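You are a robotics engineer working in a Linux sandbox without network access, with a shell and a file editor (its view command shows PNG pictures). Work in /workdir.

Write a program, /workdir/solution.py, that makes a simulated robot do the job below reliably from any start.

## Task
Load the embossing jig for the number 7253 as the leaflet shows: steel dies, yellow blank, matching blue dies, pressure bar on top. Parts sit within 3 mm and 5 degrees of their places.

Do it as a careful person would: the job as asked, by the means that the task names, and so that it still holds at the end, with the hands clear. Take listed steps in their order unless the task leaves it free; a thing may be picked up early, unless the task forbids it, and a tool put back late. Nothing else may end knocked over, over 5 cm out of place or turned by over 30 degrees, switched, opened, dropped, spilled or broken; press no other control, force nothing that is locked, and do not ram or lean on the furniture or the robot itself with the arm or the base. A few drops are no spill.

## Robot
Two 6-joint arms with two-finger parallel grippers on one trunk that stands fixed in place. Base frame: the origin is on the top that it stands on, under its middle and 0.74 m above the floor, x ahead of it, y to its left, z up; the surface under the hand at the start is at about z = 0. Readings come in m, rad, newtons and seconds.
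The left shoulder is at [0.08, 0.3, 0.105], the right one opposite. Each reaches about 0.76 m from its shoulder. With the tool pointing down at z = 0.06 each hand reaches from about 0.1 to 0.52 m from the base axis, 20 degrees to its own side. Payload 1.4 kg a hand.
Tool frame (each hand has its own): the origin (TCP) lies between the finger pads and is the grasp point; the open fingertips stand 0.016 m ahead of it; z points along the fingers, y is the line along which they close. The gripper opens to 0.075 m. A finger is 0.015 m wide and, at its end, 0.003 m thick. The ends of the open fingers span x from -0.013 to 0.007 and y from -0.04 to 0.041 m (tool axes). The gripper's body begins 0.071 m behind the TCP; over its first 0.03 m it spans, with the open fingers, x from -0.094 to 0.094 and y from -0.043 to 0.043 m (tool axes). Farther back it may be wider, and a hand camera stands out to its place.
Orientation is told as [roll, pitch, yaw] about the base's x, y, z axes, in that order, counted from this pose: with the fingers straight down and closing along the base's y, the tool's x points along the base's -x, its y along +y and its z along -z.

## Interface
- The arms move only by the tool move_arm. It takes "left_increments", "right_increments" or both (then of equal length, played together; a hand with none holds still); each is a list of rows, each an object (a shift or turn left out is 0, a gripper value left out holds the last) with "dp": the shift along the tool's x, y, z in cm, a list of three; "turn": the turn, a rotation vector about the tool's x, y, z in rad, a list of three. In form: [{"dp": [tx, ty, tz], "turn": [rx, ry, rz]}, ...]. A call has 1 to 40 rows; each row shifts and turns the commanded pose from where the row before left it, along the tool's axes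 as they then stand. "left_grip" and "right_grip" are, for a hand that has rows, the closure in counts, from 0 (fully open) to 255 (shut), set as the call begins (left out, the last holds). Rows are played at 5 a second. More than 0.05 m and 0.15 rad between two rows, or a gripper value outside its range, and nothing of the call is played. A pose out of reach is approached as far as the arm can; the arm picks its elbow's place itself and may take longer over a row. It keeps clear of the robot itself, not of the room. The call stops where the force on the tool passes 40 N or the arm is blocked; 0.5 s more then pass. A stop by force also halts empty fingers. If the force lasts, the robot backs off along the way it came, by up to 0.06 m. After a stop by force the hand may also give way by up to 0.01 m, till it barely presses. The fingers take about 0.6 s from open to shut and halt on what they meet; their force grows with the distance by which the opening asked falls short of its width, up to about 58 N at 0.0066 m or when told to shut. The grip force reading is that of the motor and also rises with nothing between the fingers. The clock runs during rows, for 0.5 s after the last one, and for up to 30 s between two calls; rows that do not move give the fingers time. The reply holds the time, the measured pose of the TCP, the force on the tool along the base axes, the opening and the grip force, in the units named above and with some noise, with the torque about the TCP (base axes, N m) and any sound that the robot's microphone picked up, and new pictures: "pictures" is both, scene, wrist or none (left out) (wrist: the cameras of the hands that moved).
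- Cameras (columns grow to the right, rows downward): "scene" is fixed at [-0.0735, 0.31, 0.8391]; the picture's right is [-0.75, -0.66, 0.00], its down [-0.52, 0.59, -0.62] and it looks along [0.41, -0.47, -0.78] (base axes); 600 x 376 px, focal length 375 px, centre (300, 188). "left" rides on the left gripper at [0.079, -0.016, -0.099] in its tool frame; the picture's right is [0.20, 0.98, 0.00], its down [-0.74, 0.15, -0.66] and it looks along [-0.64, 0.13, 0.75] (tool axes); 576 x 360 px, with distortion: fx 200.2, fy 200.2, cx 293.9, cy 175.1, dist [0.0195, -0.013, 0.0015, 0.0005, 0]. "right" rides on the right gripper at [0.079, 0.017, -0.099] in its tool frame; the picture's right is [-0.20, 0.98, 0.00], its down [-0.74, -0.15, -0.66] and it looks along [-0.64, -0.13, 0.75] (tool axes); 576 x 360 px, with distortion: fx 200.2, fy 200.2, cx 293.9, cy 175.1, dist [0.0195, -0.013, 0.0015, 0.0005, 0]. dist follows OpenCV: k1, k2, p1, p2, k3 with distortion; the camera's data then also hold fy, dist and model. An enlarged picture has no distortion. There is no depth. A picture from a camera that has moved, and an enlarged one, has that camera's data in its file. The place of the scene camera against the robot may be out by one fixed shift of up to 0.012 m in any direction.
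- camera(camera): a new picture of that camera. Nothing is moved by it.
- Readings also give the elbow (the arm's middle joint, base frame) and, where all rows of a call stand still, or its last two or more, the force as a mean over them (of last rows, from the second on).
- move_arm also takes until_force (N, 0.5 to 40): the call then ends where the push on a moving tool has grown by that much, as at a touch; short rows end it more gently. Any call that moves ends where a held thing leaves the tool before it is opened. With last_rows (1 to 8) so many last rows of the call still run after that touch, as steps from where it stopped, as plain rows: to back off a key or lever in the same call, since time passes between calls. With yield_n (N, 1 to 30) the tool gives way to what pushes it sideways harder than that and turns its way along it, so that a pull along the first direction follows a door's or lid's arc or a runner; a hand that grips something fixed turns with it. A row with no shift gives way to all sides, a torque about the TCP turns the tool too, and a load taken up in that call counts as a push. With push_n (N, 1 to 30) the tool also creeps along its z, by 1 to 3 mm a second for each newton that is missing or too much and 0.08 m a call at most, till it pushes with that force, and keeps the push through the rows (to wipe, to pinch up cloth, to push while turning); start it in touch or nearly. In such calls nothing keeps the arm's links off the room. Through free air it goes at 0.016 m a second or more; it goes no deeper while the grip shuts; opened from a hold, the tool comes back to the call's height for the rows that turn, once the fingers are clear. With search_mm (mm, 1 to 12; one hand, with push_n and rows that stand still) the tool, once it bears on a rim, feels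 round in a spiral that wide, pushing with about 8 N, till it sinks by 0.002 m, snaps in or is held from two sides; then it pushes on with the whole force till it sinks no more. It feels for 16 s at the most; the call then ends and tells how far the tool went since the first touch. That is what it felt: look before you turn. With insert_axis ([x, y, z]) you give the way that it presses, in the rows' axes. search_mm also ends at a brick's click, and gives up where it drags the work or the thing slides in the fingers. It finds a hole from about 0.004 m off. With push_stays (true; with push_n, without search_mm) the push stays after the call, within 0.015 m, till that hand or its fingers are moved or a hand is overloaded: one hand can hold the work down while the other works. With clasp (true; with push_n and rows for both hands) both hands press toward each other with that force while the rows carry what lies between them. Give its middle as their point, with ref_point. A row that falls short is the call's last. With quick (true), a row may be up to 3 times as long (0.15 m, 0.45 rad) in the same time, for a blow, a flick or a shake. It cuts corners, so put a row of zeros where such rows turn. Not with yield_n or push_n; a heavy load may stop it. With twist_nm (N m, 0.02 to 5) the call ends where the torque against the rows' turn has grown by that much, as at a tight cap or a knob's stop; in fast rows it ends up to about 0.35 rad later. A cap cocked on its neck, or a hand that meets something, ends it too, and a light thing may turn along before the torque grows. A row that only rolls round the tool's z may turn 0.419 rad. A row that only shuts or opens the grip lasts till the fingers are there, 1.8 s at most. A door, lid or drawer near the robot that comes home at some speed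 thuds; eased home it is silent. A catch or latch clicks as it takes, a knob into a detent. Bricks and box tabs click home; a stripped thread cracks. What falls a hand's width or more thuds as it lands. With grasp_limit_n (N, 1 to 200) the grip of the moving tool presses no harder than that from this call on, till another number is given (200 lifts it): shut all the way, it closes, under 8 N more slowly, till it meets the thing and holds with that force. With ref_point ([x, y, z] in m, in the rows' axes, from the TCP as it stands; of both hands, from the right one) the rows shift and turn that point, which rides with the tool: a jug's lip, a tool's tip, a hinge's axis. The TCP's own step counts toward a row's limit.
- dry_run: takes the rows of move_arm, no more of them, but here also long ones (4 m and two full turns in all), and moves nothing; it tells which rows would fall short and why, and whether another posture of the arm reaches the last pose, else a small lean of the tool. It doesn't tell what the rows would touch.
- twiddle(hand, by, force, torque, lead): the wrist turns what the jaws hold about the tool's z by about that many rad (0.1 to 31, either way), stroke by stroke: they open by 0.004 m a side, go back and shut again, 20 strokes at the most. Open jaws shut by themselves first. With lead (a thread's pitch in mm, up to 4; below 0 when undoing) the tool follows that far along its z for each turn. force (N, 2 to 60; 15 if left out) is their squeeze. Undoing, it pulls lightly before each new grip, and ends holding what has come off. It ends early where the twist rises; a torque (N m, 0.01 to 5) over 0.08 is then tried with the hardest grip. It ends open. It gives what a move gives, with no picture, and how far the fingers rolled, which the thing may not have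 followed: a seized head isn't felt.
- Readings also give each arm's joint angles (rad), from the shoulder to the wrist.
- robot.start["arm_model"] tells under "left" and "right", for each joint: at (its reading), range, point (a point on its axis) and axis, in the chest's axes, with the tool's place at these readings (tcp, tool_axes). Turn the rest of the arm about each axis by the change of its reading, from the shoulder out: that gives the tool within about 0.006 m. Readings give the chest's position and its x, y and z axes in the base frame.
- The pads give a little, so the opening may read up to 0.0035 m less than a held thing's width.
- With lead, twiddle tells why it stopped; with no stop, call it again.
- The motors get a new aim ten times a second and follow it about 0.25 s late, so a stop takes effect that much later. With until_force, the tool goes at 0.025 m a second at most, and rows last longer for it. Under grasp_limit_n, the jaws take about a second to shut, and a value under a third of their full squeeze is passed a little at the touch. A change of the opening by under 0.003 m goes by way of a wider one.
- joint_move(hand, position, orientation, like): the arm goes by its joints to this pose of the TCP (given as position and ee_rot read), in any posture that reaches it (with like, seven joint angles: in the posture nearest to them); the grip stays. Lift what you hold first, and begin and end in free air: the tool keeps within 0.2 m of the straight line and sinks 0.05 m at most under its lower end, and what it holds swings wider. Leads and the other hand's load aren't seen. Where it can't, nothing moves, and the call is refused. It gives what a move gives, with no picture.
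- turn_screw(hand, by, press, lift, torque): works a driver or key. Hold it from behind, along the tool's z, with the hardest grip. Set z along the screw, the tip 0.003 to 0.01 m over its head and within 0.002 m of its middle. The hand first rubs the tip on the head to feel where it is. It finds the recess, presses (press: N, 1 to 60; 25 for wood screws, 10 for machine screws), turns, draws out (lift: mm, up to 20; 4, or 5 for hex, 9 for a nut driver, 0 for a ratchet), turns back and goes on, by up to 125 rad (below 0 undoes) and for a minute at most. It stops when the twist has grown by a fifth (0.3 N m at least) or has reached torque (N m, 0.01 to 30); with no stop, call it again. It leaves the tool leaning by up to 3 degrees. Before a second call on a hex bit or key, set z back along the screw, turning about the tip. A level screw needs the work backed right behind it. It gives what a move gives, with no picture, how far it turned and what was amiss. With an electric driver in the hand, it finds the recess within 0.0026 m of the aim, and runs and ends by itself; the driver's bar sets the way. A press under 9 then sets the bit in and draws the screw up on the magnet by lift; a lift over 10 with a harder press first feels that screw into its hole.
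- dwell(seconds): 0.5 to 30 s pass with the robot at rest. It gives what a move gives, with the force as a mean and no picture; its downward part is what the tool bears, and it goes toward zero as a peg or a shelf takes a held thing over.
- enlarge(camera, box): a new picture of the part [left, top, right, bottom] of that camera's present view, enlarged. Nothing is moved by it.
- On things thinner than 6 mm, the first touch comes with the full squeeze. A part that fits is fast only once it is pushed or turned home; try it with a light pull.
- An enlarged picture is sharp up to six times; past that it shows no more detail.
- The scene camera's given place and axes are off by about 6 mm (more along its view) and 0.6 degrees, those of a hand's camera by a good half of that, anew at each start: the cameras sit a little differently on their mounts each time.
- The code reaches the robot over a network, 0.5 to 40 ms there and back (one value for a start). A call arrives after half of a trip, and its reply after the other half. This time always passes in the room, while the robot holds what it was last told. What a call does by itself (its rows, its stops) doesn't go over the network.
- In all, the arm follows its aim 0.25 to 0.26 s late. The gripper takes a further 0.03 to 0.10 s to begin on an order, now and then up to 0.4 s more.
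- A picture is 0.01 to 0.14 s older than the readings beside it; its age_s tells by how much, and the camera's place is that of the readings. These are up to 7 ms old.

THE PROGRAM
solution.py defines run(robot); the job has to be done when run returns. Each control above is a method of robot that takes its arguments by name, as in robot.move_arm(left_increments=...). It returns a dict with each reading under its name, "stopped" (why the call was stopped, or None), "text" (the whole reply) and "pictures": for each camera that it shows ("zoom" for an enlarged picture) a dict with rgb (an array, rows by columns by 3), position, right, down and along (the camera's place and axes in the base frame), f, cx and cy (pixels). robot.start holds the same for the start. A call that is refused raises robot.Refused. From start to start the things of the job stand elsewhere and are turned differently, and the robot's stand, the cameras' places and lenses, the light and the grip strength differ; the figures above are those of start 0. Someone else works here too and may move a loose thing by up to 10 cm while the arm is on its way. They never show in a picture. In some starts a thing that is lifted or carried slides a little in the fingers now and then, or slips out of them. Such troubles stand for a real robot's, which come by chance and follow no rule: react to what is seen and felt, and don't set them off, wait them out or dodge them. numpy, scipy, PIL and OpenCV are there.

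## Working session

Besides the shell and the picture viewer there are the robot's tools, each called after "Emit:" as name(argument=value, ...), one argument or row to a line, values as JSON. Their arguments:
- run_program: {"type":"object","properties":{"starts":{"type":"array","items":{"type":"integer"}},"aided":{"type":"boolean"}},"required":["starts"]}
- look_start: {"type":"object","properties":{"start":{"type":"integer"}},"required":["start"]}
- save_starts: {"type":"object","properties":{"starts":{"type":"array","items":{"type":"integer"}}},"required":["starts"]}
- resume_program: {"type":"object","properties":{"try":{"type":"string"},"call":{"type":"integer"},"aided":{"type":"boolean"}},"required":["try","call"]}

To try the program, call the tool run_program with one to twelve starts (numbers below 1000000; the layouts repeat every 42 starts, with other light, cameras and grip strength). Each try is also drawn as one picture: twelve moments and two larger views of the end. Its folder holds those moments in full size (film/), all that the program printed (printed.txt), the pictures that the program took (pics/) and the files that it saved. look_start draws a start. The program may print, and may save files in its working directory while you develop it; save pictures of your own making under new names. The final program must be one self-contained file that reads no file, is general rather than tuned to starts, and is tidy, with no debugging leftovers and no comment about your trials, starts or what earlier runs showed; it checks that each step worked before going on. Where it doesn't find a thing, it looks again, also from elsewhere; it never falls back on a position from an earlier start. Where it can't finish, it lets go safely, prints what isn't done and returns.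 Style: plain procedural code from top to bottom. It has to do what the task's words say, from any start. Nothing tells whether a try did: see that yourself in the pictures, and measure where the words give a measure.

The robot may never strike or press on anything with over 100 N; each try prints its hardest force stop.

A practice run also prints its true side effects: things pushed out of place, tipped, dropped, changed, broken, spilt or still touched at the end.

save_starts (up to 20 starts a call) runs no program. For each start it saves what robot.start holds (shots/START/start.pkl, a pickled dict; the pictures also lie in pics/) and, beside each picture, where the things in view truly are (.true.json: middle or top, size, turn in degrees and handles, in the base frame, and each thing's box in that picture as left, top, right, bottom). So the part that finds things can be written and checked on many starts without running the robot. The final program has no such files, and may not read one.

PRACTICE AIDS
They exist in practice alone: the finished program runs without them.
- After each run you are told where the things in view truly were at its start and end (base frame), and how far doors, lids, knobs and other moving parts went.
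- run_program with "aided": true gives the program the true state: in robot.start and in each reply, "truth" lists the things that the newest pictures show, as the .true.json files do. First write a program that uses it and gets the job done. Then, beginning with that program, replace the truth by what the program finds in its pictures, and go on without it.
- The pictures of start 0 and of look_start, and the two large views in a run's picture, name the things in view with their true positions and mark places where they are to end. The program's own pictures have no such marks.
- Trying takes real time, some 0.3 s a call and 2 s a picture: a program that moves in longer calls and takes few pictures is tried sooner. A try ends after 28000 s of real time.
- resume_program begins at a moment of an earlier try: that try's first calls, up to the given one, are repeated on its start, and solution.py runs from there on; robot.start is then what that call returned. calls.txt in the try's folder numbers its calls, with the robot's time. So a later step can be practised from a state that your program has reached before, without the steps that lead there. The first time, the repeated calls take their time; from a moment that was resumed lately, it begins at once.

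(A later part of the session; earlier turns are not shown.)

```bash
cd /workdir/dev; cat src/f_run.py; cat opt.py opt2.py dbg.py build.sh
```

```text
# ---------------------------------------------------------------- picking up

ON_PINS = [0.004, 0.004, 0.004, 0.04, 0.04, 0.04]
PRESS = 0.012
# Where a part may have got to in the fingers: shifts along the tool's x and z, and a turn about its y.
SLIDES = [(-0.008, 0, 0), (0.008, 0, 0), (0, 0.005, 0)] + [(0, 0, turn) for turn in (-0.15, 0.15, -0.3, 0.3, -0.5, 0.5)]


def sight(bot, hand, name, first=False):
    """Measures a part from close by."""
    guess = bot.things[name]
    view = look(bot, hand, apply(guess, corners(name, 0.025 if first else 0.01)))
    spread, guesses = FALLEN if face_up(guess) != 3 else ON_TABLE if is_level(name, guess) else TUMBLED, [guess]
    if first:
        turns = range(-24, 25, 8) if kind_of(name) in DIES else range(-6, 7, 2)
        guesses = [best_match(view, [name], raised(guess, z), 0.035, turns)[2] for z in (0, -0.012, 0.012)]
    found = max([fit_around(bot, [view], name, frame, spread, 0.007 if first else 0.004, 1 - first) for frame in guesses],
                key=lambda found: found.quality)
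    if not (shows(view, name, found) if first else found.quality > 0.42):
        forget(bot, name)
        raise Trouble(f'the {name} does not lie where it was seen')
    frame, z = found.pose, rest_height(name) if found.pose[2, 3] > rest_height(name) / 2 else 0
    if first and is_level(name, frame) and face_up(frame) == 3 and name != 'bar':
        frame = learn(bot, hand, name, found, z)
    bot.things[name] = settled(name, frame, foot_of(name, frame)[2, 3]) if is_level(name, frame) else frame


def squared(name, held):
    """A part's pose in the tool's frame, set square and central between the pads, and how far it may be off that."""
    axis = held[:3, abs(held[1, :3]).argmax()]
    turn = np.cross(axis * np.sign(axis[1]), [0, 1, 0]) * ([0, 0, 1] if name == 'blank' else 1)
    axes, middle = rotation(turn) @ held[:3, :3], (held @ middle_of(name))[:3, 3]
    shifts = [0.04, 0.002, 0.012] if name == 'bar' else [0.006, 0.0007, 0.004]
    turns = [0.04 if name == 'blank' else 0.01, 0.08, 0.01]
    return (pose(axes, middle * [1, 0, 1]) @ inverse(middle_of(name)),
            np.sqrt(np.square([shifts, turns]) @ axes ** 2).ravel())


def check_hold(bot):
    """Gives the held part up for lost if the fingers have closed past its width."""
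    held = bot.held
    if held and opening(bot, held.hand) < min(held.span, SIZE[kind_of(held.name)][0]) - 0.008:
        bot.held, bot.things[held.name] = None, tool_pose(bot, held.hand) @ held.pose
        forget(bot, held.name)
        grip(bot, held.hand, OPEN if tool_pose(bot, held.hand)[2, 3] > 0.1 else held.span + 0.007)
        raise Trouble(f'the {held.name} has slipped out of the fingers')


def see_held(bot, view=None, pinned=False):
    """Measures how the part lies in the fingers; returns whether it could be made out."""
    check_hold(bot)
    held, tool = bot.held, tool_pose(bot, bot.held.hand)
    views = [view or look(bot, held.hand, apply(tool @ held.pose, corners(held.name, 0.015)))]
    if held.name == 'bar':
        holes, middle = apply(held.pose, [[0, y, SIZE['bar'][2]] for y, _ in HOLES['bar']]), held.pose[:3, 3]
        hole = holes[holes[:, 0].argmin()]
        views += [look(bot, held.hand, apply(tool, [point])) for point in (hole, middle + 0.6 * (middle - hole))]
    guess, spread = squared(held.name, held.pose)
    if pinned and held.name == 'bar':
        spread[1] = 0.0005
    best = fit(views, held.name, tool @ guess, spread, 0.006 if held.name == 'bar' else 0.004, pinned=pinned)
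    for x, z, turn in SLIDES if best.quality < 0.6 else []:
        slid = tool @ pose(ry(turn), [0 if pinned else x, 0, z]) @ guess
        found = fit(views, held.name, slid, spread, 0.005, pinned=pinned)
        best = found if found.quality > best.quality + 0.03 else best
    if best.quality > 0.35:
        held.pose = inverse(tool) @ best.pose
    return best.quality > 0.35


def slide(bot, name):
    """Slides a die that no hand can take to a better place."""
    planned, choice = bot.things[name], choose_slide(bot, name) if kind_of(name) in DIES else None
    if choice is None:
        forget(bot, name)
        raise Trouble(f'no hand can take the {name} where it lies')
    hand, tool, shift = choice
    travel(bot, hand, raised(tool, 0.04), 0.0)
    sight(bot, hand, name, first=True)
    check_unmoved(bot, name, planned)
    for height in (0.02, 0.008):
        lower(bot, hand, shifted(tool, (bot.things[name] - planned)[:3, 3] + [0, 0, height]), 0.007)
        sight(bot, hand, name)
    pressing = shifted(tool, (bot.things[name] - planned)[:3, 3] - [0, 0, PRESS])
    move(bot, hand, [pressing], step=0.004, rest=2, free=False)
    move(bot, hand, [shifted(pressing, shift)], step=0.006, free=False)
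    bot.things[name] = shifted(bot.things[name], shift)
    forget(bot, name)
    lift(bot, hand, 0.06)
    grip(bot, hand, OPEN)


def check_unmoved(bot, name, planned):
    if distance(bot.things[name], planned) > 0.03 or np.linalg.norm(turn_of(inverse(planned) @ bot.things[name])) > 0.2:
        raise Trouble(f'the {name} has been moved')


def approach(bot, hand, name, grasp):
    """Takes the hand over the part and looks at it."""
    planned = bot.things[name]
    bot.tried.append((name, hand, grasp))
    travel(bot, hand, viewpoint(bot, hand, name, grasp), grasp.wide)
    sight(bot, hand, name, first=True)
    check_unmoved(bot, name, planned)


def pick(bot, hand, name, grasp):
    def above(height):
        return bot.things[name] @ shifted(grasp.tool, height * grasp.up)

    if kind_of(name) not in DIES:
        travel(bot, hand, within_reach(bot, hand, above(0.035)))
        sight(bot, hand, name)
    for height in (0.018 if abs(face_up(bot.things[name])) == 3 else 0.03, 0.001, 0, 0):
        if tool_pose(bot, hand)[2, 3] < above(height)[2, 3] + 0.001:
            move(bot, hand, [above(height + 0.008)], step=0.005)
        lower(bot, hand, above(height), 0.005, bot.things[name][:3, :3] @ grasp.up)
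        sight(bot, hand, name)
        miss = (inverse(bot.things[name]) @ tool_pose(bot, hand) - grasp.tool)[:3, 3]
        high, aside = miss @ grasp.up, np.linalg.norm(np.cross(miss, grasp.up))
        if aside < 0.0035 and -0.003 < high < 0.0015:
            break
    if aside > 0.007 or abs(high) > 0.004:
        raise Trouble(f'the fingers have not got down beside the {name}')
    in_tool = inverse(tool_pose(bot, hand)) @ bot.things[name]
    if grasp.shallow:
        move(bot, hand, [above(-0.005)], step=0.002, rest=2, free=False)
    grip(bot, hand, 0.0, grasp_limit_n=30 if name == 'blank' else 200)
    if not grasp.span - 0.0045 < opening(bot, hand) < grasp.span + 0.003:
        grip(bot, hand, grasp.wide)
        raise Trouble(f'the fingers have missed the {name}')
    if name == 'blank' and is_level(name, bot.things[name]) and bot.things[name][2, 3] > BATTEN / 2:
        stamp(bot.floor, apply(bot.things[name], np.c_[rectangle(0.024, 0.16), np.zeros(4)]), BATTEN)
    bot.held = SimpleNamespace(name=name, hand=hand, pose=squared(name, in_tool)[0], span=grasp.span, tries=0)
    lift(bot, hand, 0.028)


# ---------------------------------------------------------------- putting down

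# Offsets, along the tool's x and y and in units of the part's play, for one attempt on the pins after another.
ATTEMPTS = [(0, 0), (0, 0), (1, 0), (-1, 0), (0, 0), (0, 0.8), (0, -0.8), (2, 0), (-2, 0)]


def let_go(bot, extra):
    """Opens the fingers by a little and takes them up and away."""
    held = bot.held
    move(bot, held.hand, [raised(tool_pose(bot, held.hand), -0.0005)], free=False)
    bot.things[held.name] = tool_pose(bot, held.hand) @ held.pose
    grip(bot, held.hand, opening(bot, held.hand) + extra)
    bot.held = None
    lift(bot, held.hand, 0.035)


def set_aside(bot):
    """Puts the held part on a free place of the table from which it can go on to the jig."""
    held, refused = bot.held, []
    _, tilted, rest = laying(held.name, held.pose)
    for place in resting_places(bot, held.hand, held.name, held.pose)[:200]:
        if len(refused) > 5:
            break
        if any(distance(place, other) < 0.06 for other in refused):
            continue
        tool = place @ tilted @ inverse(held.pose)
        path = route(bot, held.hand, tool_pose(bot, held.hand), raised(tool, 0.035), held.span, held.name, held.pose)
        refused.append(place)
        if not path or not clear_of_robot(bot, held.hand, path + [tool]):
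            continue
        travel(bot, held.hand, path[-1])
        see_held(bot)
        tool = place @ tilted @ inverse(held.pose)
        lower(bot, held.hand, raised(tool, 0.01), 0.009)
        sink(bot, held.hand, raised(tool, -0.008))
        if tool_pose(bot, held.hand)[2, 3] > tool[2, 3] + 0.01:
            lift(bot, held.hand, 0.03)
            continue
        let_go(bot, 0.016)
        bot.things[held.name] = settled(held.name, bot.things[held.name] @ inverse(tilted) @ rest, 0)
        return
    raise Trouble(f'there is no free place for the {held.name}')


def see_work(bot, hand, name, frame, doubt):
    """Measures the jig, with a part at this pose on or over it; returns the view of the part."""
    views = [look(bot, hand, apply(frame, corners(name, 0.018))),
             look(bot, hand, apply(bot.things['jig'], corners('jig', 0.015)))]
    bot.things[name] = frame
    found = fit_around(bot, views, 'jig', bot.things['jig'], [0.015, 0.015, 0.006, 0.02, 0.02, 0.04], doubt)
    if found.quality < 0.45:
        forget(bot, 'jig')
        raise Trouble('the jig does not stand where it was seen')
    bot.things['jig'] = learn(bot, hand, 'jig', found, FEET) if doubt > 0.005 else found.pose
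    views[0].pose = tool_pose(bot, hand) @ bot.arms[hand].mount
    return views[0]


def ends_in_jig(bot, name, frame):
    """Where the holes of a part at this pose, or the blank's edges by the outer pins, lie in the jig's frame."""
    ends = [(x, y, 0) for y in (0.08, -0.08) for x in (0.0225, -0.0225)]
    return apply(inverse(bot.things['jig']) @ frame, ends if name == 'blank' else [(0, y, 0) for y, _ in HOLES[kind_of(name)]])


def see_both(bot, doubt=0.004, pinned=False):
    """Measures the jig and the held part; returns the heights of the part's two ends in the jig's frame."""
    check_hold(bot)
    held = bot.held
    if not see_held(bot, see_work(bot, held.hand, held.name, tool_pose(bot, held.hand) @ held.pose, doubt), pinned):
        raise Trouble(f'the {held.name} cannot be made out in the fingers')
    return ends_in_jig(bot, held.name, tool_pose(bot, held.hand) @ held.pose)[:, 2].reshape(2, -1).min(1)


def pass_tops(bot, slot, top):
    """Steers the held part by sight past the tops of the pins or posts at this height."""
    held = bot.held
    name, hand, play_of = held.name, held.hand, [0.0011 if kind_of(held.name) in DIES else 0.0022, 0.0011]
    for attempt in ATTEMPTS:
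        offset = pose(place=tool_pose(bot, hand)[:3, :2] @ np.multiply(attempt, play_of) * [1, 1, 0])
        lower(bot, hand, offset @ over_slot(bot, name, slot, held.pose, top + 0.008), 0.003)
        see_both(bot)
        lower(bot, hand, offset @ over_slot(bot, name, slot, held.pose, top + 0.002), 0.002)
        move(bot, hand, [offset @ over_slot(bot, name, slot, held.pose, top - 0.008)], step=0.002, rest=2, free=False)
        height = see_both(bot, pinned=True).max()
        if height < top - 0.0035:
            return
        lift(bot, hand, top + HOVER - height)
    raise Trouble(f'the {name} does not find its way over the pins')


def insert(bot, slot):
    """Brings the held part over its pins, lowers it to its seat and lets go."""
    held = bot.held
    travel(bot, held.hand, over_slot(bot, held.name, slot, held.pose))
    see_both(bot, 0.012)
    if slot_for(bot, held.hand, held.name, held.pose, 0.01) is None:
        raise Trouble(f'the {held.name} has turned too far in the fingers')
    for top in tops_for(held.name):
        pass_tops(bot, slot, top)
    for short in (0.003, 0.005, 0.008):
        sink(bot, held.hand, over_slot(bot, held.name, slot, held.pose, slot[2, 3] - 0.001))
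        if see_both(bot, pinned=True).mean() < slot[2, 3] + short + 0.003 * (held.name == 'blank'):
            return let_go(bot, 0.007)
        move(bot, held.hand, [raised(tool_pose(bot, held.hand), 0.003)], step=0.002, free=False)
    raise Trouble(f'the {held.name} sticks on the pins')


def sits(bot, hand, name):
    """Whether a part is seen to sit in its place; if so, it is noted as loaded."""
    slot = min(slots(name), key=lambda slot: abs(wrap(yaw_of(inverse(bot.things[name]) @ bot.things['jig'] @ slot))))
    if distance(bot.things[name], bot.things['jig'] @ slot) > 0.02:
        return False
    view = see_work(bot, hand, name, bot.things[name], 0.008)
    found = max((fit_thing(bot, [view], name, guess, ON_PINS, 0.006, pinned=True)
                 for guess in (bot.things[name], bot.things['jig'] @ slot)), key=lambda found: found.quality)
    off = ends_in_jig(bot, name, found.pose) - ends_in_jig(bot, name, bot.things['jig'] @ slot)
    if found.quality < 0.35 or abs(off).max() > (0.0035 if kind_of(name) in DIES else 0.007):
        return False
    bot.loaded[name] = slot
    del bot.things[name]
    return True


# ---------------------------------------------------------------- the job

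def back_off(bot):
    """After a trouble: takes a hand that is low up and away."""
    try:
        check_hold(bot)
    except Trouble as trouble:
        print(f'{trouble}.'.capitalize())
    for hand in HANDS:
        if not bot.arms[hand].parked and tool_pose(bot, hand)[2, 3] < 0.1:
            lift(bot, hand, min(0.12 - tool_pose(bot, hand)[2, 3], 0.06))


def try_loading(bot, name):
    """One go at taking a part toward its place in the jig; returns whether it sits there."""
    find(bot, 'jig')
    if not bot.held:
        find(bot, name)
        choice = choose_grasp(bot, name)
        if choice is None:
            slide(bot, name)
            return False
        hand, grasp = choice
        approach(bot, hand, name, grasp)
        if sits(bot, hand, name):
            return True
        pick(bot, hand, name, grasp)
    hand, bot.held.tries = bot.held.hand, bot.held.tries + 1
    place = slot_for(bot, hand, name, bot.held.pose) if see_held(bot) and bot.held.tries < 4 else None
    if place is None:
        set_aside(bot)
        return False
    insert(bot, place[1])
    if sits(bot, hand, name):
        return True
    forget(bot, name)
    raise Trouble(f'the {name} does not sit in its place')


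def attempt(bot, step, *arguments):
    """Runs a step and returns its result; after a trouble it backs off and returns None."""
    try:
        return step(bot, *arguments)
    except (Trouble, bot.robot.Refused) as trouble:
        print(f'{trouble}.'.capitalize())
    if step is not back_off:
        attempt(bot, back_off)
    return None


def load(bot, name):
    return any(attempt(bot, try_loading, name) for _ in range(14))


def put_down_anywhere(bot):
    held = bot.held
    sink(bot, held.hand, raised(tool_pose(bot, held.hand), -0.01 - (tool_pose(bot, held.hand) @ held.pose)[2, 3]))
    let_go(bot, 0.016)


def run(robot):
    bot = new_bot(robot)
    if any(attempt(bot, survey) for _ in range(3)):
        for name in ORDER:
            if not load(bot, name):
                break
    for step in (set_aside, put_down_anywhere):
        if bot.held:
            attempt(bot, step)
    for hand in HANDS:
        attempt(bot, park, hand)
    missing = [name for name in ORDER if name not in bot.loaded]
    print('Not done: ' + ', '.join(missing) + '.' if missing else 'The jig is loaded.')
VERBOSE=1; STOP=None; BUDGET=900
VERBOSE=1; STOP='steel 2'; BUDGET=200; RESUME='/workdir/dev/st_21.pkl'


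# ======================= development wrapper =======================
import pickle as _pk, time as _tm, traceback as _tb, os as _os, sys as _sys
np.set_printoptions(precision=1, suppress=True, linewidth=170)
BUDGET = 1500
_D = SimpleNamespace(calls=0, c0=0, n=0, bot=None, t0=_tm.time(), truth={}, log=[])
_print = print
def _p(*a):
    with open('dbg.txt', 'a') as f: _print('[%3d %4.0f]' % (_D.calls, _tm.time() - _D.t0), *a, file=f)
def print(*a): _p('!!', *a); _print('[%d]' % _D.calls, *a)
def _fmt(T): return '%s r%s y%.1f' % (1000 * T[:3, 3], np.degrees([-T[1, 2], T[0, 2]]), np.degrees(yaw_of(T)))
class _R:
    def __init__(s, r): s.r = r; s.start = r.start; s.Refused = r.Refused
    def __getattr__(s, k):
        f = getattr(s.r, k)
        def g(**a):
            if _D.calls - _D.c0 > BUDGET: _p('BUDGET'); raise SystemExit
            _D.calls += 1; o = f(**a)
            if o.get('truth'): _D.last_truth = o['truth']
            if k == 'dry_run' and 'short' in o['text']: _p('dry', o['text'][:200])
            if k == 'move_arm' and ('sound' in o['text'] or 'short' in o['text'] or o['stopped']): _p('MOVE', o['stopped'], [l for l in o['text'].split('\n') if 'sound' in l or 'short' in l or 'stopped' in l])
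            return o
        return g
_play = play
def play(bot, hand, rows, width=None, **o):
    try: _play(bot, hand, rows, width, **o)
    finally: _D.log.append(('move', dict(id=_D.calls, hand=hand, rows=len(rows), cmd=joints_for(hand, bot.arms[hand].command), q=read_joints(bot, hand), F=bot.reading[hand + '_contact_force'], w=opening(bot, hand), t=bot.reading['time_s'], by=_sys._getframe(2).f_code.co_name)))
_look = look
def look(bot, camera, points=None):
    v = _look(bot, camera, points); v.id = _D.calls; v.camera = camera
    d = dict(vars(v)); d.pop('maps'); d['rgb'] = cv2.imencode('.jpg', v.rgb.astype(np.uint8), [cv2.IMWRITE_JPEG_QUALITY, 98, cv2.IMWRITE_JPEG_SAMPLING_FACTOR, cv2.IMWRITE_JPEG_SAMPLING_FACTOR_444])[1]; d['clear'] = cv2.imencode('.png', v.clear.astype(np.uint8))[1]
    d['truth'] = getattr(_D, 'last_truth', None); d['cast'] = bot.lenses[camera].cast.copy()
    if camera in HANDS: d.update(tool=tool_pose(bot, camera), q=read_joints(bot, camera), side=bot.arms[camera].side.copy(), width=opening(bot, camera))
    _D.log.append(('view', d)); return v
_fit = fit
def fit(views, name, guess, spread, doubt, riders={}, screens={}, pinned=False):
    f = _fit(views, name, guess, spread, doubt, riders, screens, pinned)
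    _D.log.append(('fit', dict(views=[v.id for v in views], poses=[v.pose.copy() for v in views], name=name, guess=guess, spread=spread, doubt=doubt, riders=dict(riders), screens=dict(screens), pose=f.pose, quality=f.quality, by=[n for n in (_sys._getframe(i).f_code.co_name for i in (2, 3, 4, 5)) if n not in ('fit_thing', 'fit_around', '<listcomp>')][0], error=getattr(f, 'error', None))))
    if VERBOSE > 1: _p('   fit', name, 'q%.2f' % f.quality, getattr(f, 'count', 0), _fmt(f.pose), 'moved', 1000 * (f.pose - guess)[:3, 3])
    return f
_KIND = {'steel': 'steel die', 'blue': 'nylon die', 'blank': 'plate blank', 'bar': 'pressure bar', 'jig': 'embossing jig'}
def _true(name, T):
    t = getattr(_D, 'last_truth', None)
    if isinstance(t, dict): t = t.get('things')
    c = [x for x in t or [] if x['name'] == _KIND[kind_of(name)]]
    if not c: return ''
    x = min(c, key=lambda x: np.linalg.norm(np.array(x['centre']) - T[:3, 3]))
    return 'TRUE[%d %d z%d y%d t%d]' % (1000 * x['centre'][0], 1000 * x['centre'][1], 1000 * x['foot_top_z'][0], x['yaw'], x['tilt'])
def _wrap(name, after):
    f = globals()[name]
    def g(*a, **k):
        r = f(*a, **k); after(r, *a, **k); return r
    globals()[name] = g
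VERBOSE = 1
_wrap('find_mount', lambda r, b, h: _p('mount', h, 1000 * b.arms[h].mount[:3, 3]))
_wrap('calibrate', lambda r, b, h: _p('calib', h, np.degrees(b.model[11 * HANDS.index(h):][:8]), 1000 * arm_shift(b.model, h), _fmt(b.things['jig'])))
_wrap('choose_grasp', lambda r, b, n: r and _p('GRASP', n, r[0], 'cost %.1f span %.0f' % (r[1].cost, r[1].span * 1000), 'z-axis', 100 * r[1].tool[:3, 2], 'at', _fmt(b.things[n])))
_wrap('choose_slide', lambda r, b, n: r and _p('SLIDE', n, r[0], 'z-axis', 100 * r[1][:3, 2], 'x', 100 * r[1][:3, 0], 'shift', 1000 * r[2], 'at', _fmt(b.things[n])))
_wrap('see_held', lambda r, b, v=None, p=0: None if v is not None else _p(' held', 1000 * b.held.pose[:3, 3], 'n', np.round(100 * b.held.pose[:3, 2]), r, 'w%.1f' % (1000 * opening(b, b.held.hand))))
def _both(r, b, d=0, pinned=0):
    T = inverse(b.things['jig']) @ tool_pose(b, b.held.hand) @ b.held.pose
    s = min(slots(b.held.name), key=lambda s: np.linalg.norm(s[:2, :2] - T[:2, :2])); fs = [e for k, e in _D.log[-60:] if k == 'fit' and e['views'][0] >= _D.calls - 3]
    _p(' both z', 1000 * r, 'rel', _fmt(inverse(s) @ T), 'q', *['%.2f' % max(e['quality'] for e in fs if e['name'] == n) for n in ('jig', b.held.name)], 'Fz %.0f' % b.reading[b.held.hand + '_contact_force'][2], 'in', 1000 * b.held.pose[:3, 3], _true(b.held.name, tool_pose(b, b.held.hand) @ b.held.pose))
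_wrap('see_both', _both)
_wrap('sight', lambda r, b, h, n, first=False: _p(' sight', _fmt(b.things[n]), _true(n, b.things[n]), 'tool', 1000 * (inverse(b.things[n]) @ tool_pose(b, h))[:3, 3], 'q%.2f' % _D.log[-1][1]['quality']))
_wrap('set_aside', lambda r, b: _p(' aside'))
_wrap('sits', lambda r, b, h, n: r and _p('SEATED', n, _fmt(inverse(b.things['jig'] @ b.loaded[n]) @ max(_D.log[-2:], key=lambda e: e[1]['quality'])[1]['pose']), 'q%.2f' % _D.log[-1][1]['quality'], 'jig', _fmt(b.things['jig']), _true('jig', b.things['jig'])))
_wrap('search_near', lambda r, b, c, n, *a: _p(' NEAR', c, n, *((_fmt(b.things[n]), 'tilt %.0f' % np.degrees(tilt_of(b.things[n])), _true(n, b.things[n])) if n in b.things else ('none', _true(n, b.traces[n]))), 'q%.2f' % _D.log[-1][1]['quality']))
def _state(bot, tag):
    d = dict(vars(bot)); d['robot'] = None; d['reading'] = {k: v for k, v in bot.reading.items() if k != 'pictures'}; d['tried'] = []
    _pk.dump((d, _D.calls), open('state_%s.pkl' % tag.replace(' ', ''), 'wb'))
_wrap('new_bot', lambda r, x: setattr(_D, 'bot', r))
def _after_survey(r, b):
    for n, T in b.things.items(): _p('  thing', n, _fmt(T)) if VERBOSE > 0 else None
    _p('survey found', len(b.things)); cv2.imwrite('floor.png', np.clip(obstacles(b, [], 0) * 2500, 0, 255).astype(np.uint8).T[::-1, ::-1])
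_wrap('survey', _after_survey)
_load = load
def load(bot, name):
    if name in bot.loaded: return True
    if STOP == name: raise SystemExit
    _state(bot, name); _p('=== LOAD', name, 'call', _D.calls); return _load(bot, name)
_run = run
RESUME = None; STOP = None
def run(robot):
    global new_bot, survey
    robot = _R(robot); _D.t0 = _tm.time()
    if RESUME:
        d, _D.calls = _pk.load(open(RESUME, 'rb')); bot = SimpleNamespace(**d); bot.robot = robot; _D.bot = bot; _D.c0 = _D.calls
        new_bot = lambda r: bot; survey = lambda b: True
    try: _run(robot)
    except SystemExit: pass
    except Exception: print(_tb.format_exc())
    _p('end'); _state(_D.bot, 'end'); _pk.dump(_D.log, open('log.pkl', 'wb'))
#!/bin/bash
# build.sh [extra dev files]
cd /workdir/dev; cat src/[a-z]_*.py > sol.py; cat sol.py "$@" > ../solution.py
```

```bash
cd /workdir/dev; cat src/e_job.py; cat ed.py z3.py show.py
```

```text
# ---------------------------------------------------------------- looking round

ON_TABLE = [0.03, 0.03, 0.008, 0.02, 0.02, 0.3]
ANYHOW = [0.03, 0.03, 0.03, 0.08, 0.08, 0.3]
FALLEN = [0.02, 0.02, 0.02, 0.08, 0.08, 0.08]
TUMBLED = [0.03, 0.03, 0.02, 0.25, 0.25, 0.3]
# Rounds of a search: the side to which the hand is swung, the turns of the arm's base, the hand's pitch.
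ROUNDS = [(1, (1.2, 0.65, 0.1, -0.45), -0.3), (-1, (0.6, 0.1, -0.4, -0.9), -0.5), (1, (1.6, 0.9, 0.35, -0.2), -0.6)]


def rest_height(name):
    return {'jig': FEET, 'blank': BATTEN}.get(name, 0.0)


def lookout(base, side, shoulder=-0.35, pitch=-0.3):
    """A high posture with the hand swung to one side so that its camera looks down."""
    return np.array([base, shoulder, np.pi + pitch - shoulder - 1.45, 1.45, -0.62 * side, 1.57 * side])


def find_mount(bot, hand):
    """Corrects the camera's place on the hand by where it sees the two fingertips."""
    arm, rays = bot.arms[hand], {}
    for base in (0.0, 0.4, -0.3, 0.7, 0.2, -0.5, 0.55):
        swing_to(bot, hand, lookout(base * SIDE[hand], SIDE[hand]))
        tips = {side: np.array([0.006, side * (opening(bot, hand) / 2 + 0.002), 0.013]) for side in (-1, 1)}
        tool = tool_pose(bot, hand)
        view = look(bot, hand, apply(tool, [tips[-1] - [0, 0.025, 0], tips[1] + [0, 0.025, 0]]))
        for side, tip in tips.items():
            ray = fingertip(view, apply(tool, tip))
            if ray is not None:
                rays[side] = np.eye(3) - np.outer(*[arm.mount[:3, :3] @ ray] * 2)
        if len(rays) == 2:
            place = np.linalg.solve(sum(rays.values()), sum(rays[side] @ tips[side] for side in rays))
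            if np.linalg.norm(place - arm.mount[:3, 3]) < 0.016:
                arm.mount = pose(arm.mount[:3, :3], place)
                return
            rays = {}
    print(f'The {hand} camera has not seen its fingertips; its place is taken as given.')


def screens_for(bot, name):
    """The parts that may stand between a camera and this thing."""
    screens = {other: frame for other, frame in bot.things.items() if other not in (name, 'jig')}
    if name != 'jig' and 'jig' in bot.things:
        screens.update({other: bot.things['jig'] @ seat for other, seat in bot.loaded.items() if other != name})
    return {other: frame for other, frame in screens.items()
            if name not in bot.things or distance(frame, bot.things[name]) < 0.3}


def fit_thing(bot, views, name, guess, spread, doubt, pinned=False):
    return fit(views, name, guess, spread, doubt, bot.loaded if name == 'jig' else {}, screens_for(bot, name), pinned)


def fit_around(bot, views, name, guess, spread, doubt, rings=2):
    """Fits from the guess and, as long as the fit is poor, from places ever farther round it."""
    fits = []
    for x, y in sorted(product(range(-rings, rings + 1), repeat=2), key=np.linalg.norm):
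        fits.append(fit_thing(bot, views, name, guess @ pose(place=[x * doubt, y * doubt, 0]), spread, doubt))
        if fits[-1].quality > 0.62:
            break
    return max(fits, key=lambda found: found.quality)


def laid_down(view, name, frame):
    """A pose seen from afar, moved along the line of sight to the height at which the thing lies."""
    foot, z = foot_of(name, frame)[:3, 3], rest_height(name)
    ray = foot + [0, 0, stance(name, face_up(frame))[1][2]] - view.pose[:3, 3]
    return settled(name, shifted(frame, ray * (z - foot[2]) / ray[2]), z)


def identify(view, kind, spot):
    """The name of the die that lies near a spot and its fit, or None twice."""
    _, name, guess = best_match(view, [f'{kind} {digit}' for digit in NUMBER], pose(place=spot), 0.03, range(0, 360, 8))
    agreement, name, guess = read_digit(view, kind, fit([view], name, guess, ON_TABLE, 0.005).pose)
    found = fit([view], name, guess, ON_TABLE, 0.003) if agreement > 0.65 else None
    return (name, found) if found and found.quality > 0.4 else (None, None)


def is_level(name, frame, slack=1):
    """Whether a part at this pose lies level, with any face up, on the table or on its batten."""
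    foot = foot_of(name, frame)
    return tilt_of(foot) < 0.06 * slack and foot[2, 3] < rest_height(name) + 0.008 * slack


def shows(view, name, found):
    """Whether a fit is that of this part. A die must show its digit the right way round, or none if it is hidden."""
    kind, side = kind_of(name), facing(name, apply(inverse(found.pose), view.pose[:3, 3]))
    if kind not in DIES:
        return found.quality > 0.5
    agreement, seen, frame = read_digit(view, kind, found.pose)
    if side == 0 or (side, kind) == (-1, 'steel'):
        return found.quality > 0.55 and agreement < 0.45
    return found.quality > 0.42 and agreement > (0.65 if face_up(frame) == 3 else 0.55) and seen == name and np.allclose(frame, found.pose)


def fit_tumbled(bot, view, name, guess):
    """The pose of a part, fitted from a level guess that is turned and tilted this way and that, or None."""
    top, die = pose(place=[0, 0, SIZE[kind_of(name)][2]]), kind_of(name) in DIES
    guesses = [guess @ top @ pose(rx(pitch) @ ry(roll) @ rz(flip)) @ inverse(top)
               for pitch in ((0, -0.4, 0.4) if die else (0, -0.12, 0.12, -0.25, 0.25))
               for roll in ((0,) if name == 'bar' else (0, -0.5, 0.5)) for flip in ((0, np.pi) if die else (0,))]
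    guesses, spread = (guesses, TUMBLED) if face_up(guess) == 3 else (flips(name, guess), FALLEN)
    fits = [fit_thing(bot, [view], name, frame, spread, 0.006) for frame in guesses]
    for rough in sorted(fits, key=lambda found: -found.quality)[:4]:
        found = fit_thing(bot, [view], name, rough.pose, spread, 0.004)
        if shows(view, name, found) and foot_of(name, found.pose)[2, 3] > -0.02:
            return found.pose
    return None


def search_near(bot, camera, name, place, reach):
    """Looks round a place for a part that may have fallen over, lean on something or lie on top of it."""
    kind, (x, y), wide = kind_of(name), place[:2], reach + SIZE[kind_of(name)][1] / 2
    view = look(bot, camera, np.array(list(product((x - wide, x + wide), (y - wide, y + wide), (0.02,)))))
    others = {other: frame for other, frame in screens_for(bot, name).items() if kind_of(other) == kind}
    turns, close = range(0, 360, 8) if kind in DIES else range(0, 180, 3), None
    for face, heights in [(3, (0, 0.018)), (3, (0.036, 0.055))] + [(1, (0, 0.02)), (-3, (0, 0.02)), (2, (0,))] * (kind in DIES):
        guess = max((best_match(view, [name], lying(x, y, z, 0) @ inverse(stance(name, face)[0]), reach, turns, others)
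                     for z in heights), key=lambda match: match[0])[2]
        if close is None or not visible(close, apply(guess, corners(name, 0.008)), {}).all():
            close = look(bot, camera, apply(guess, corners(name, 0.025)))
        frame = fit_tumbled(bot, close, name, guess)
        if frame is not None:
            far = distance(close.pose, frame) > 0.3
            bot.things[name] = laid_down(close, name, frame) if far and is_level(name, frame, 2) else frame
            return


def scan(bot, camera, wanted):
    """Looks for those of the wanted things that are missing in what one camera sees now; returns that view."""
    wide = look(bot, camera)
    for name in wanted:
        if name != 'jig' and name in bot.traces and name not in bot.things:
            if visible(wide, apply(bot.traces[name], corners(name)), {}).mean() > 0.5:
                search_near(bot, camera, name, bot.traces[name][:3, 3], 0.1)
    missing = [name for name in wanted if name not in bot.things]
    for name in [name for name in missing if name in ('jig', 'blank', 'bar')]:
        fits, close = [], None
        for guess in long_guesses(wide, name, rest_height(name)):
            if close is None or distance(guess, fits[-1].pose) > 0.03:
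                close = look(bot, camera, apply(guess, corners(name, 0.025)))
            fits.append(fit_thing(bot, [close], name, guess, ANYHOW, 0.012))
        best = max(fits, key=lambda found: found.quality, default=None)
        if best and best.quality > 0.6:
            bot.things[name] = laid_down(wide, name, best.pose)
    for kind in sorted({kind_of(name) for name in missing} & set(DIES)):
        for spot in die_spots(wide, kind):
            known = [frame[:3, 3] for name, frame in bot.things.items() if kind_of(name) in DIES]
            if any(np.linalg.norm(place[:2] - spot[:2]) < 0.035 for place in known) or is_dud(bot, spot):
                continue
            close = look(bot, camera, spot + np.array(list(product((-0.055, 0.055), (-0.055, 0.055), (0.01,)))))
            name, found = identify(close, kind, spot)
            if name and name not in bot.loaded:
                bot.things[name] = laid_down(close, name, found.pose)
            else:
                bot.duds.append(spot)
                for name in missing:
                    if kind_of(name) == kind and name in bot.traces and name not in bot.things:
                        search_near(bot, camera, name, spot, 0.025)
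            if all(name in bot.things for name in missing if kind_of(name) == kind):
                break
    return wide


def is_dud(bot, spot):
    """Whether a spot is on the robot or has twice been looked at in vain."""
    on_robot = np.linalg.norm(spot) < 0.06 or (spot[0] < 0.1 and 0.17 < abs(spot[1]) < 0.43)
    return on_robot or sum(np.linalg.norm(dud - spot) < 0.025 for dud in bot.duds) > 1


def sweep(bot, wanted, thorough=False):
    """Looks over the table from above, hand after hand, and with the scene camera; returns the hands' views."""
    views = []
    for side, bases, pitch in ROUNDS:
        bot.duds = []
        for hand in HANDS:
            park(bot, other_hand(hand))
            rise(bot, hand)
            for base in bases:
                swing_to(bot, hand, lookout(base * SIDE[hand], side * SIDE[hand], pitch=pitch))
                views.append(scan(bot, hand, wanted))
                if not thorough and all(name in bot.things for name in wanted):
                    return views
        if not all(name in bot.things for name in wanted):
            scan(bot, 'scene', wanted)
        if all(name in bot.things for name in wanted):
            break
    return views


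def find(bot, name):
    for camera in [hand for hand in HANDS if not bot.arms[hand].parked] + ['scene']:
        if name not in bot.things:
            scan(bot, camera, [name])
    if name not in bot.things:
        sweep(bot, [name])
    if name not in bot.things:
        raise Trouble(f'the {name} is nowhere to be seen')


def calibrate(bot, hand):
    """Learns the arm's joint errors from views of the jig out of several high postures."""
    for side, shoulder in ((1, -0.45), (1, 0.15), (-1, 0.0), (-1, -0.45)):
        options = []
        for base, pitch, tilt in product(np.arange(-1.0, 1.3, 0.1), (-0.25, -0.45, -0.65), (0.35, 0.6, 0.85)):
            joints = lookout(base * SIDE[hand], side * SIDE[hand], shoulder, pitch)
            joints[4] = np.sign(joints[4]) * tilt
            tool = forward(hand, joints)
            seen = apply(inverse(tool @ bot.arms[hand].mount), bot.things['jig'][:3, 3])
            if tool[2, 3] > 0.3 and np.linalg.norm(tool[:2, 3]) > 0.17:
                options.append((np.linalg.norm(unit(seen) - [0, -0.33, 0.94]) + 0.5 * seen[2], tuple(joints)))
        swing_to(bot, hand, np.array(min(options)[1]))
        wide = look(bot, hand)
        guesses = [guess for guess in long_guesses(wide, 'jig', FEET) if np.cos(yaw_of(guess) - yaw_of(bot.things['jig'])) > 0]
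        guess = min(guesses, key=lambda frame: distance(frame, bot.things['jig']), default=bot.things['jig'])
        close = look(bot, hand, apply(guess, corners('jig', 0.025)))
        found = fit_around(bot, [close], 'jig', best_match(close, ['jig'], guess, 0.04, range(-8, 9, 2))[2], ANYHOW, 0.012, 1)
        if found.quality > 0.6:
            bot.things['jig'] = learn(bot, hand, 'jig', found, FEET)
    park(bot, hand)


def survey(bot):
    """Finds the jig, calibrates both arms on it, then finds the parts and maps all else."""
    for hand in HANDS:
        rise(bot, hand)
        find_mount(bot, hand)
        park(bot, hand)
    find(bot, 'jig')
    for hand in HANDS:
        calibrate(bot, hand)
    map_floor(bot, sweep(bot, ORDER, thorough=True))
    return True


def sub(p,*pairs):
    s=open('/workdir/dev/'+p).read()
    for a,b in zip(pairs[::2],pairs[1::2]):
        assert a in s,(p,a)
        s=s.replace(a,b)
    open('/workdir/dev/'+p,'w').write(s)
def cut(p,a,b,new):
    s=open('/workdir/dev/'+p).read(); i=s.index(a); j=s.index(b,i) if b else len(s)
    open('/workdir/dev/'+p,'w').write(s[:i]+new+s[j:])
from ld import *
import sys
L=pickle.load(open(f'../runs/{sys.argv[1]}/log.pkl','rb'))
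rs=[tuple(map(int,a.split('-'))) for a in sys.argv[2:]]
for k,d in L:
    if k=='move' and any(a<=d['id']<=b for a,b in rs):
        print(d['id'],d['hand'][0],d['by'][:8],d['rows'],'q',np.degrees(d['q']),'cmd-q',np.degrees(d['cmd']-d['q']),'F',np.round(d['F']),'p',np.round(1000*forward(d['hand'],d['q'])[:3,3]),'w%.1f t%.0f'%(1000*d['w'],d['t']))
from ld import *
from mont import mont
import sys
# show.py cols scale run:start:view[:name] ...
ims=[];lab=[];cache={}
for a in sys.argv[3:]:
    r,s,i,*n=a.split(':')
    if (r,s) not in cache: cache[r,s]=load_log(f'../runs/{r}_start{s}/log.pkl')
    V,F=cache[r,s]; i=int(i)
    while i not in V: i-=1
    fs=[f for f in F if i in f['views'] and (not n or f['name'].startswith(n[0]))]
    v=view(V[i]); sc=float(sys.argv[2])
    if fs:
        last=[f for f in fs if f['name']==fs[-1]['name'] and f['by']==fs[-1]['by']]
        f=max(last,key=lambda f:f['quality']) if last[-1]['by']!='identify' else last[-1]
        v.pose=f['poses'][f['views'].index(i)]
        ims.append(draw(v,f['name'],f['pose'],f['riders'],scale=sc)); lab.append(f"{r}:{s}:{i} {f['name']} q{f['quality']:.2f} {f['by']}")
    else: ims.append(draw(v,scale=sc)); lab.append(f'{r}:{s}:{i}')
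mont(ims,'o1.png',int(sys.argv[1]),1,lab)
```

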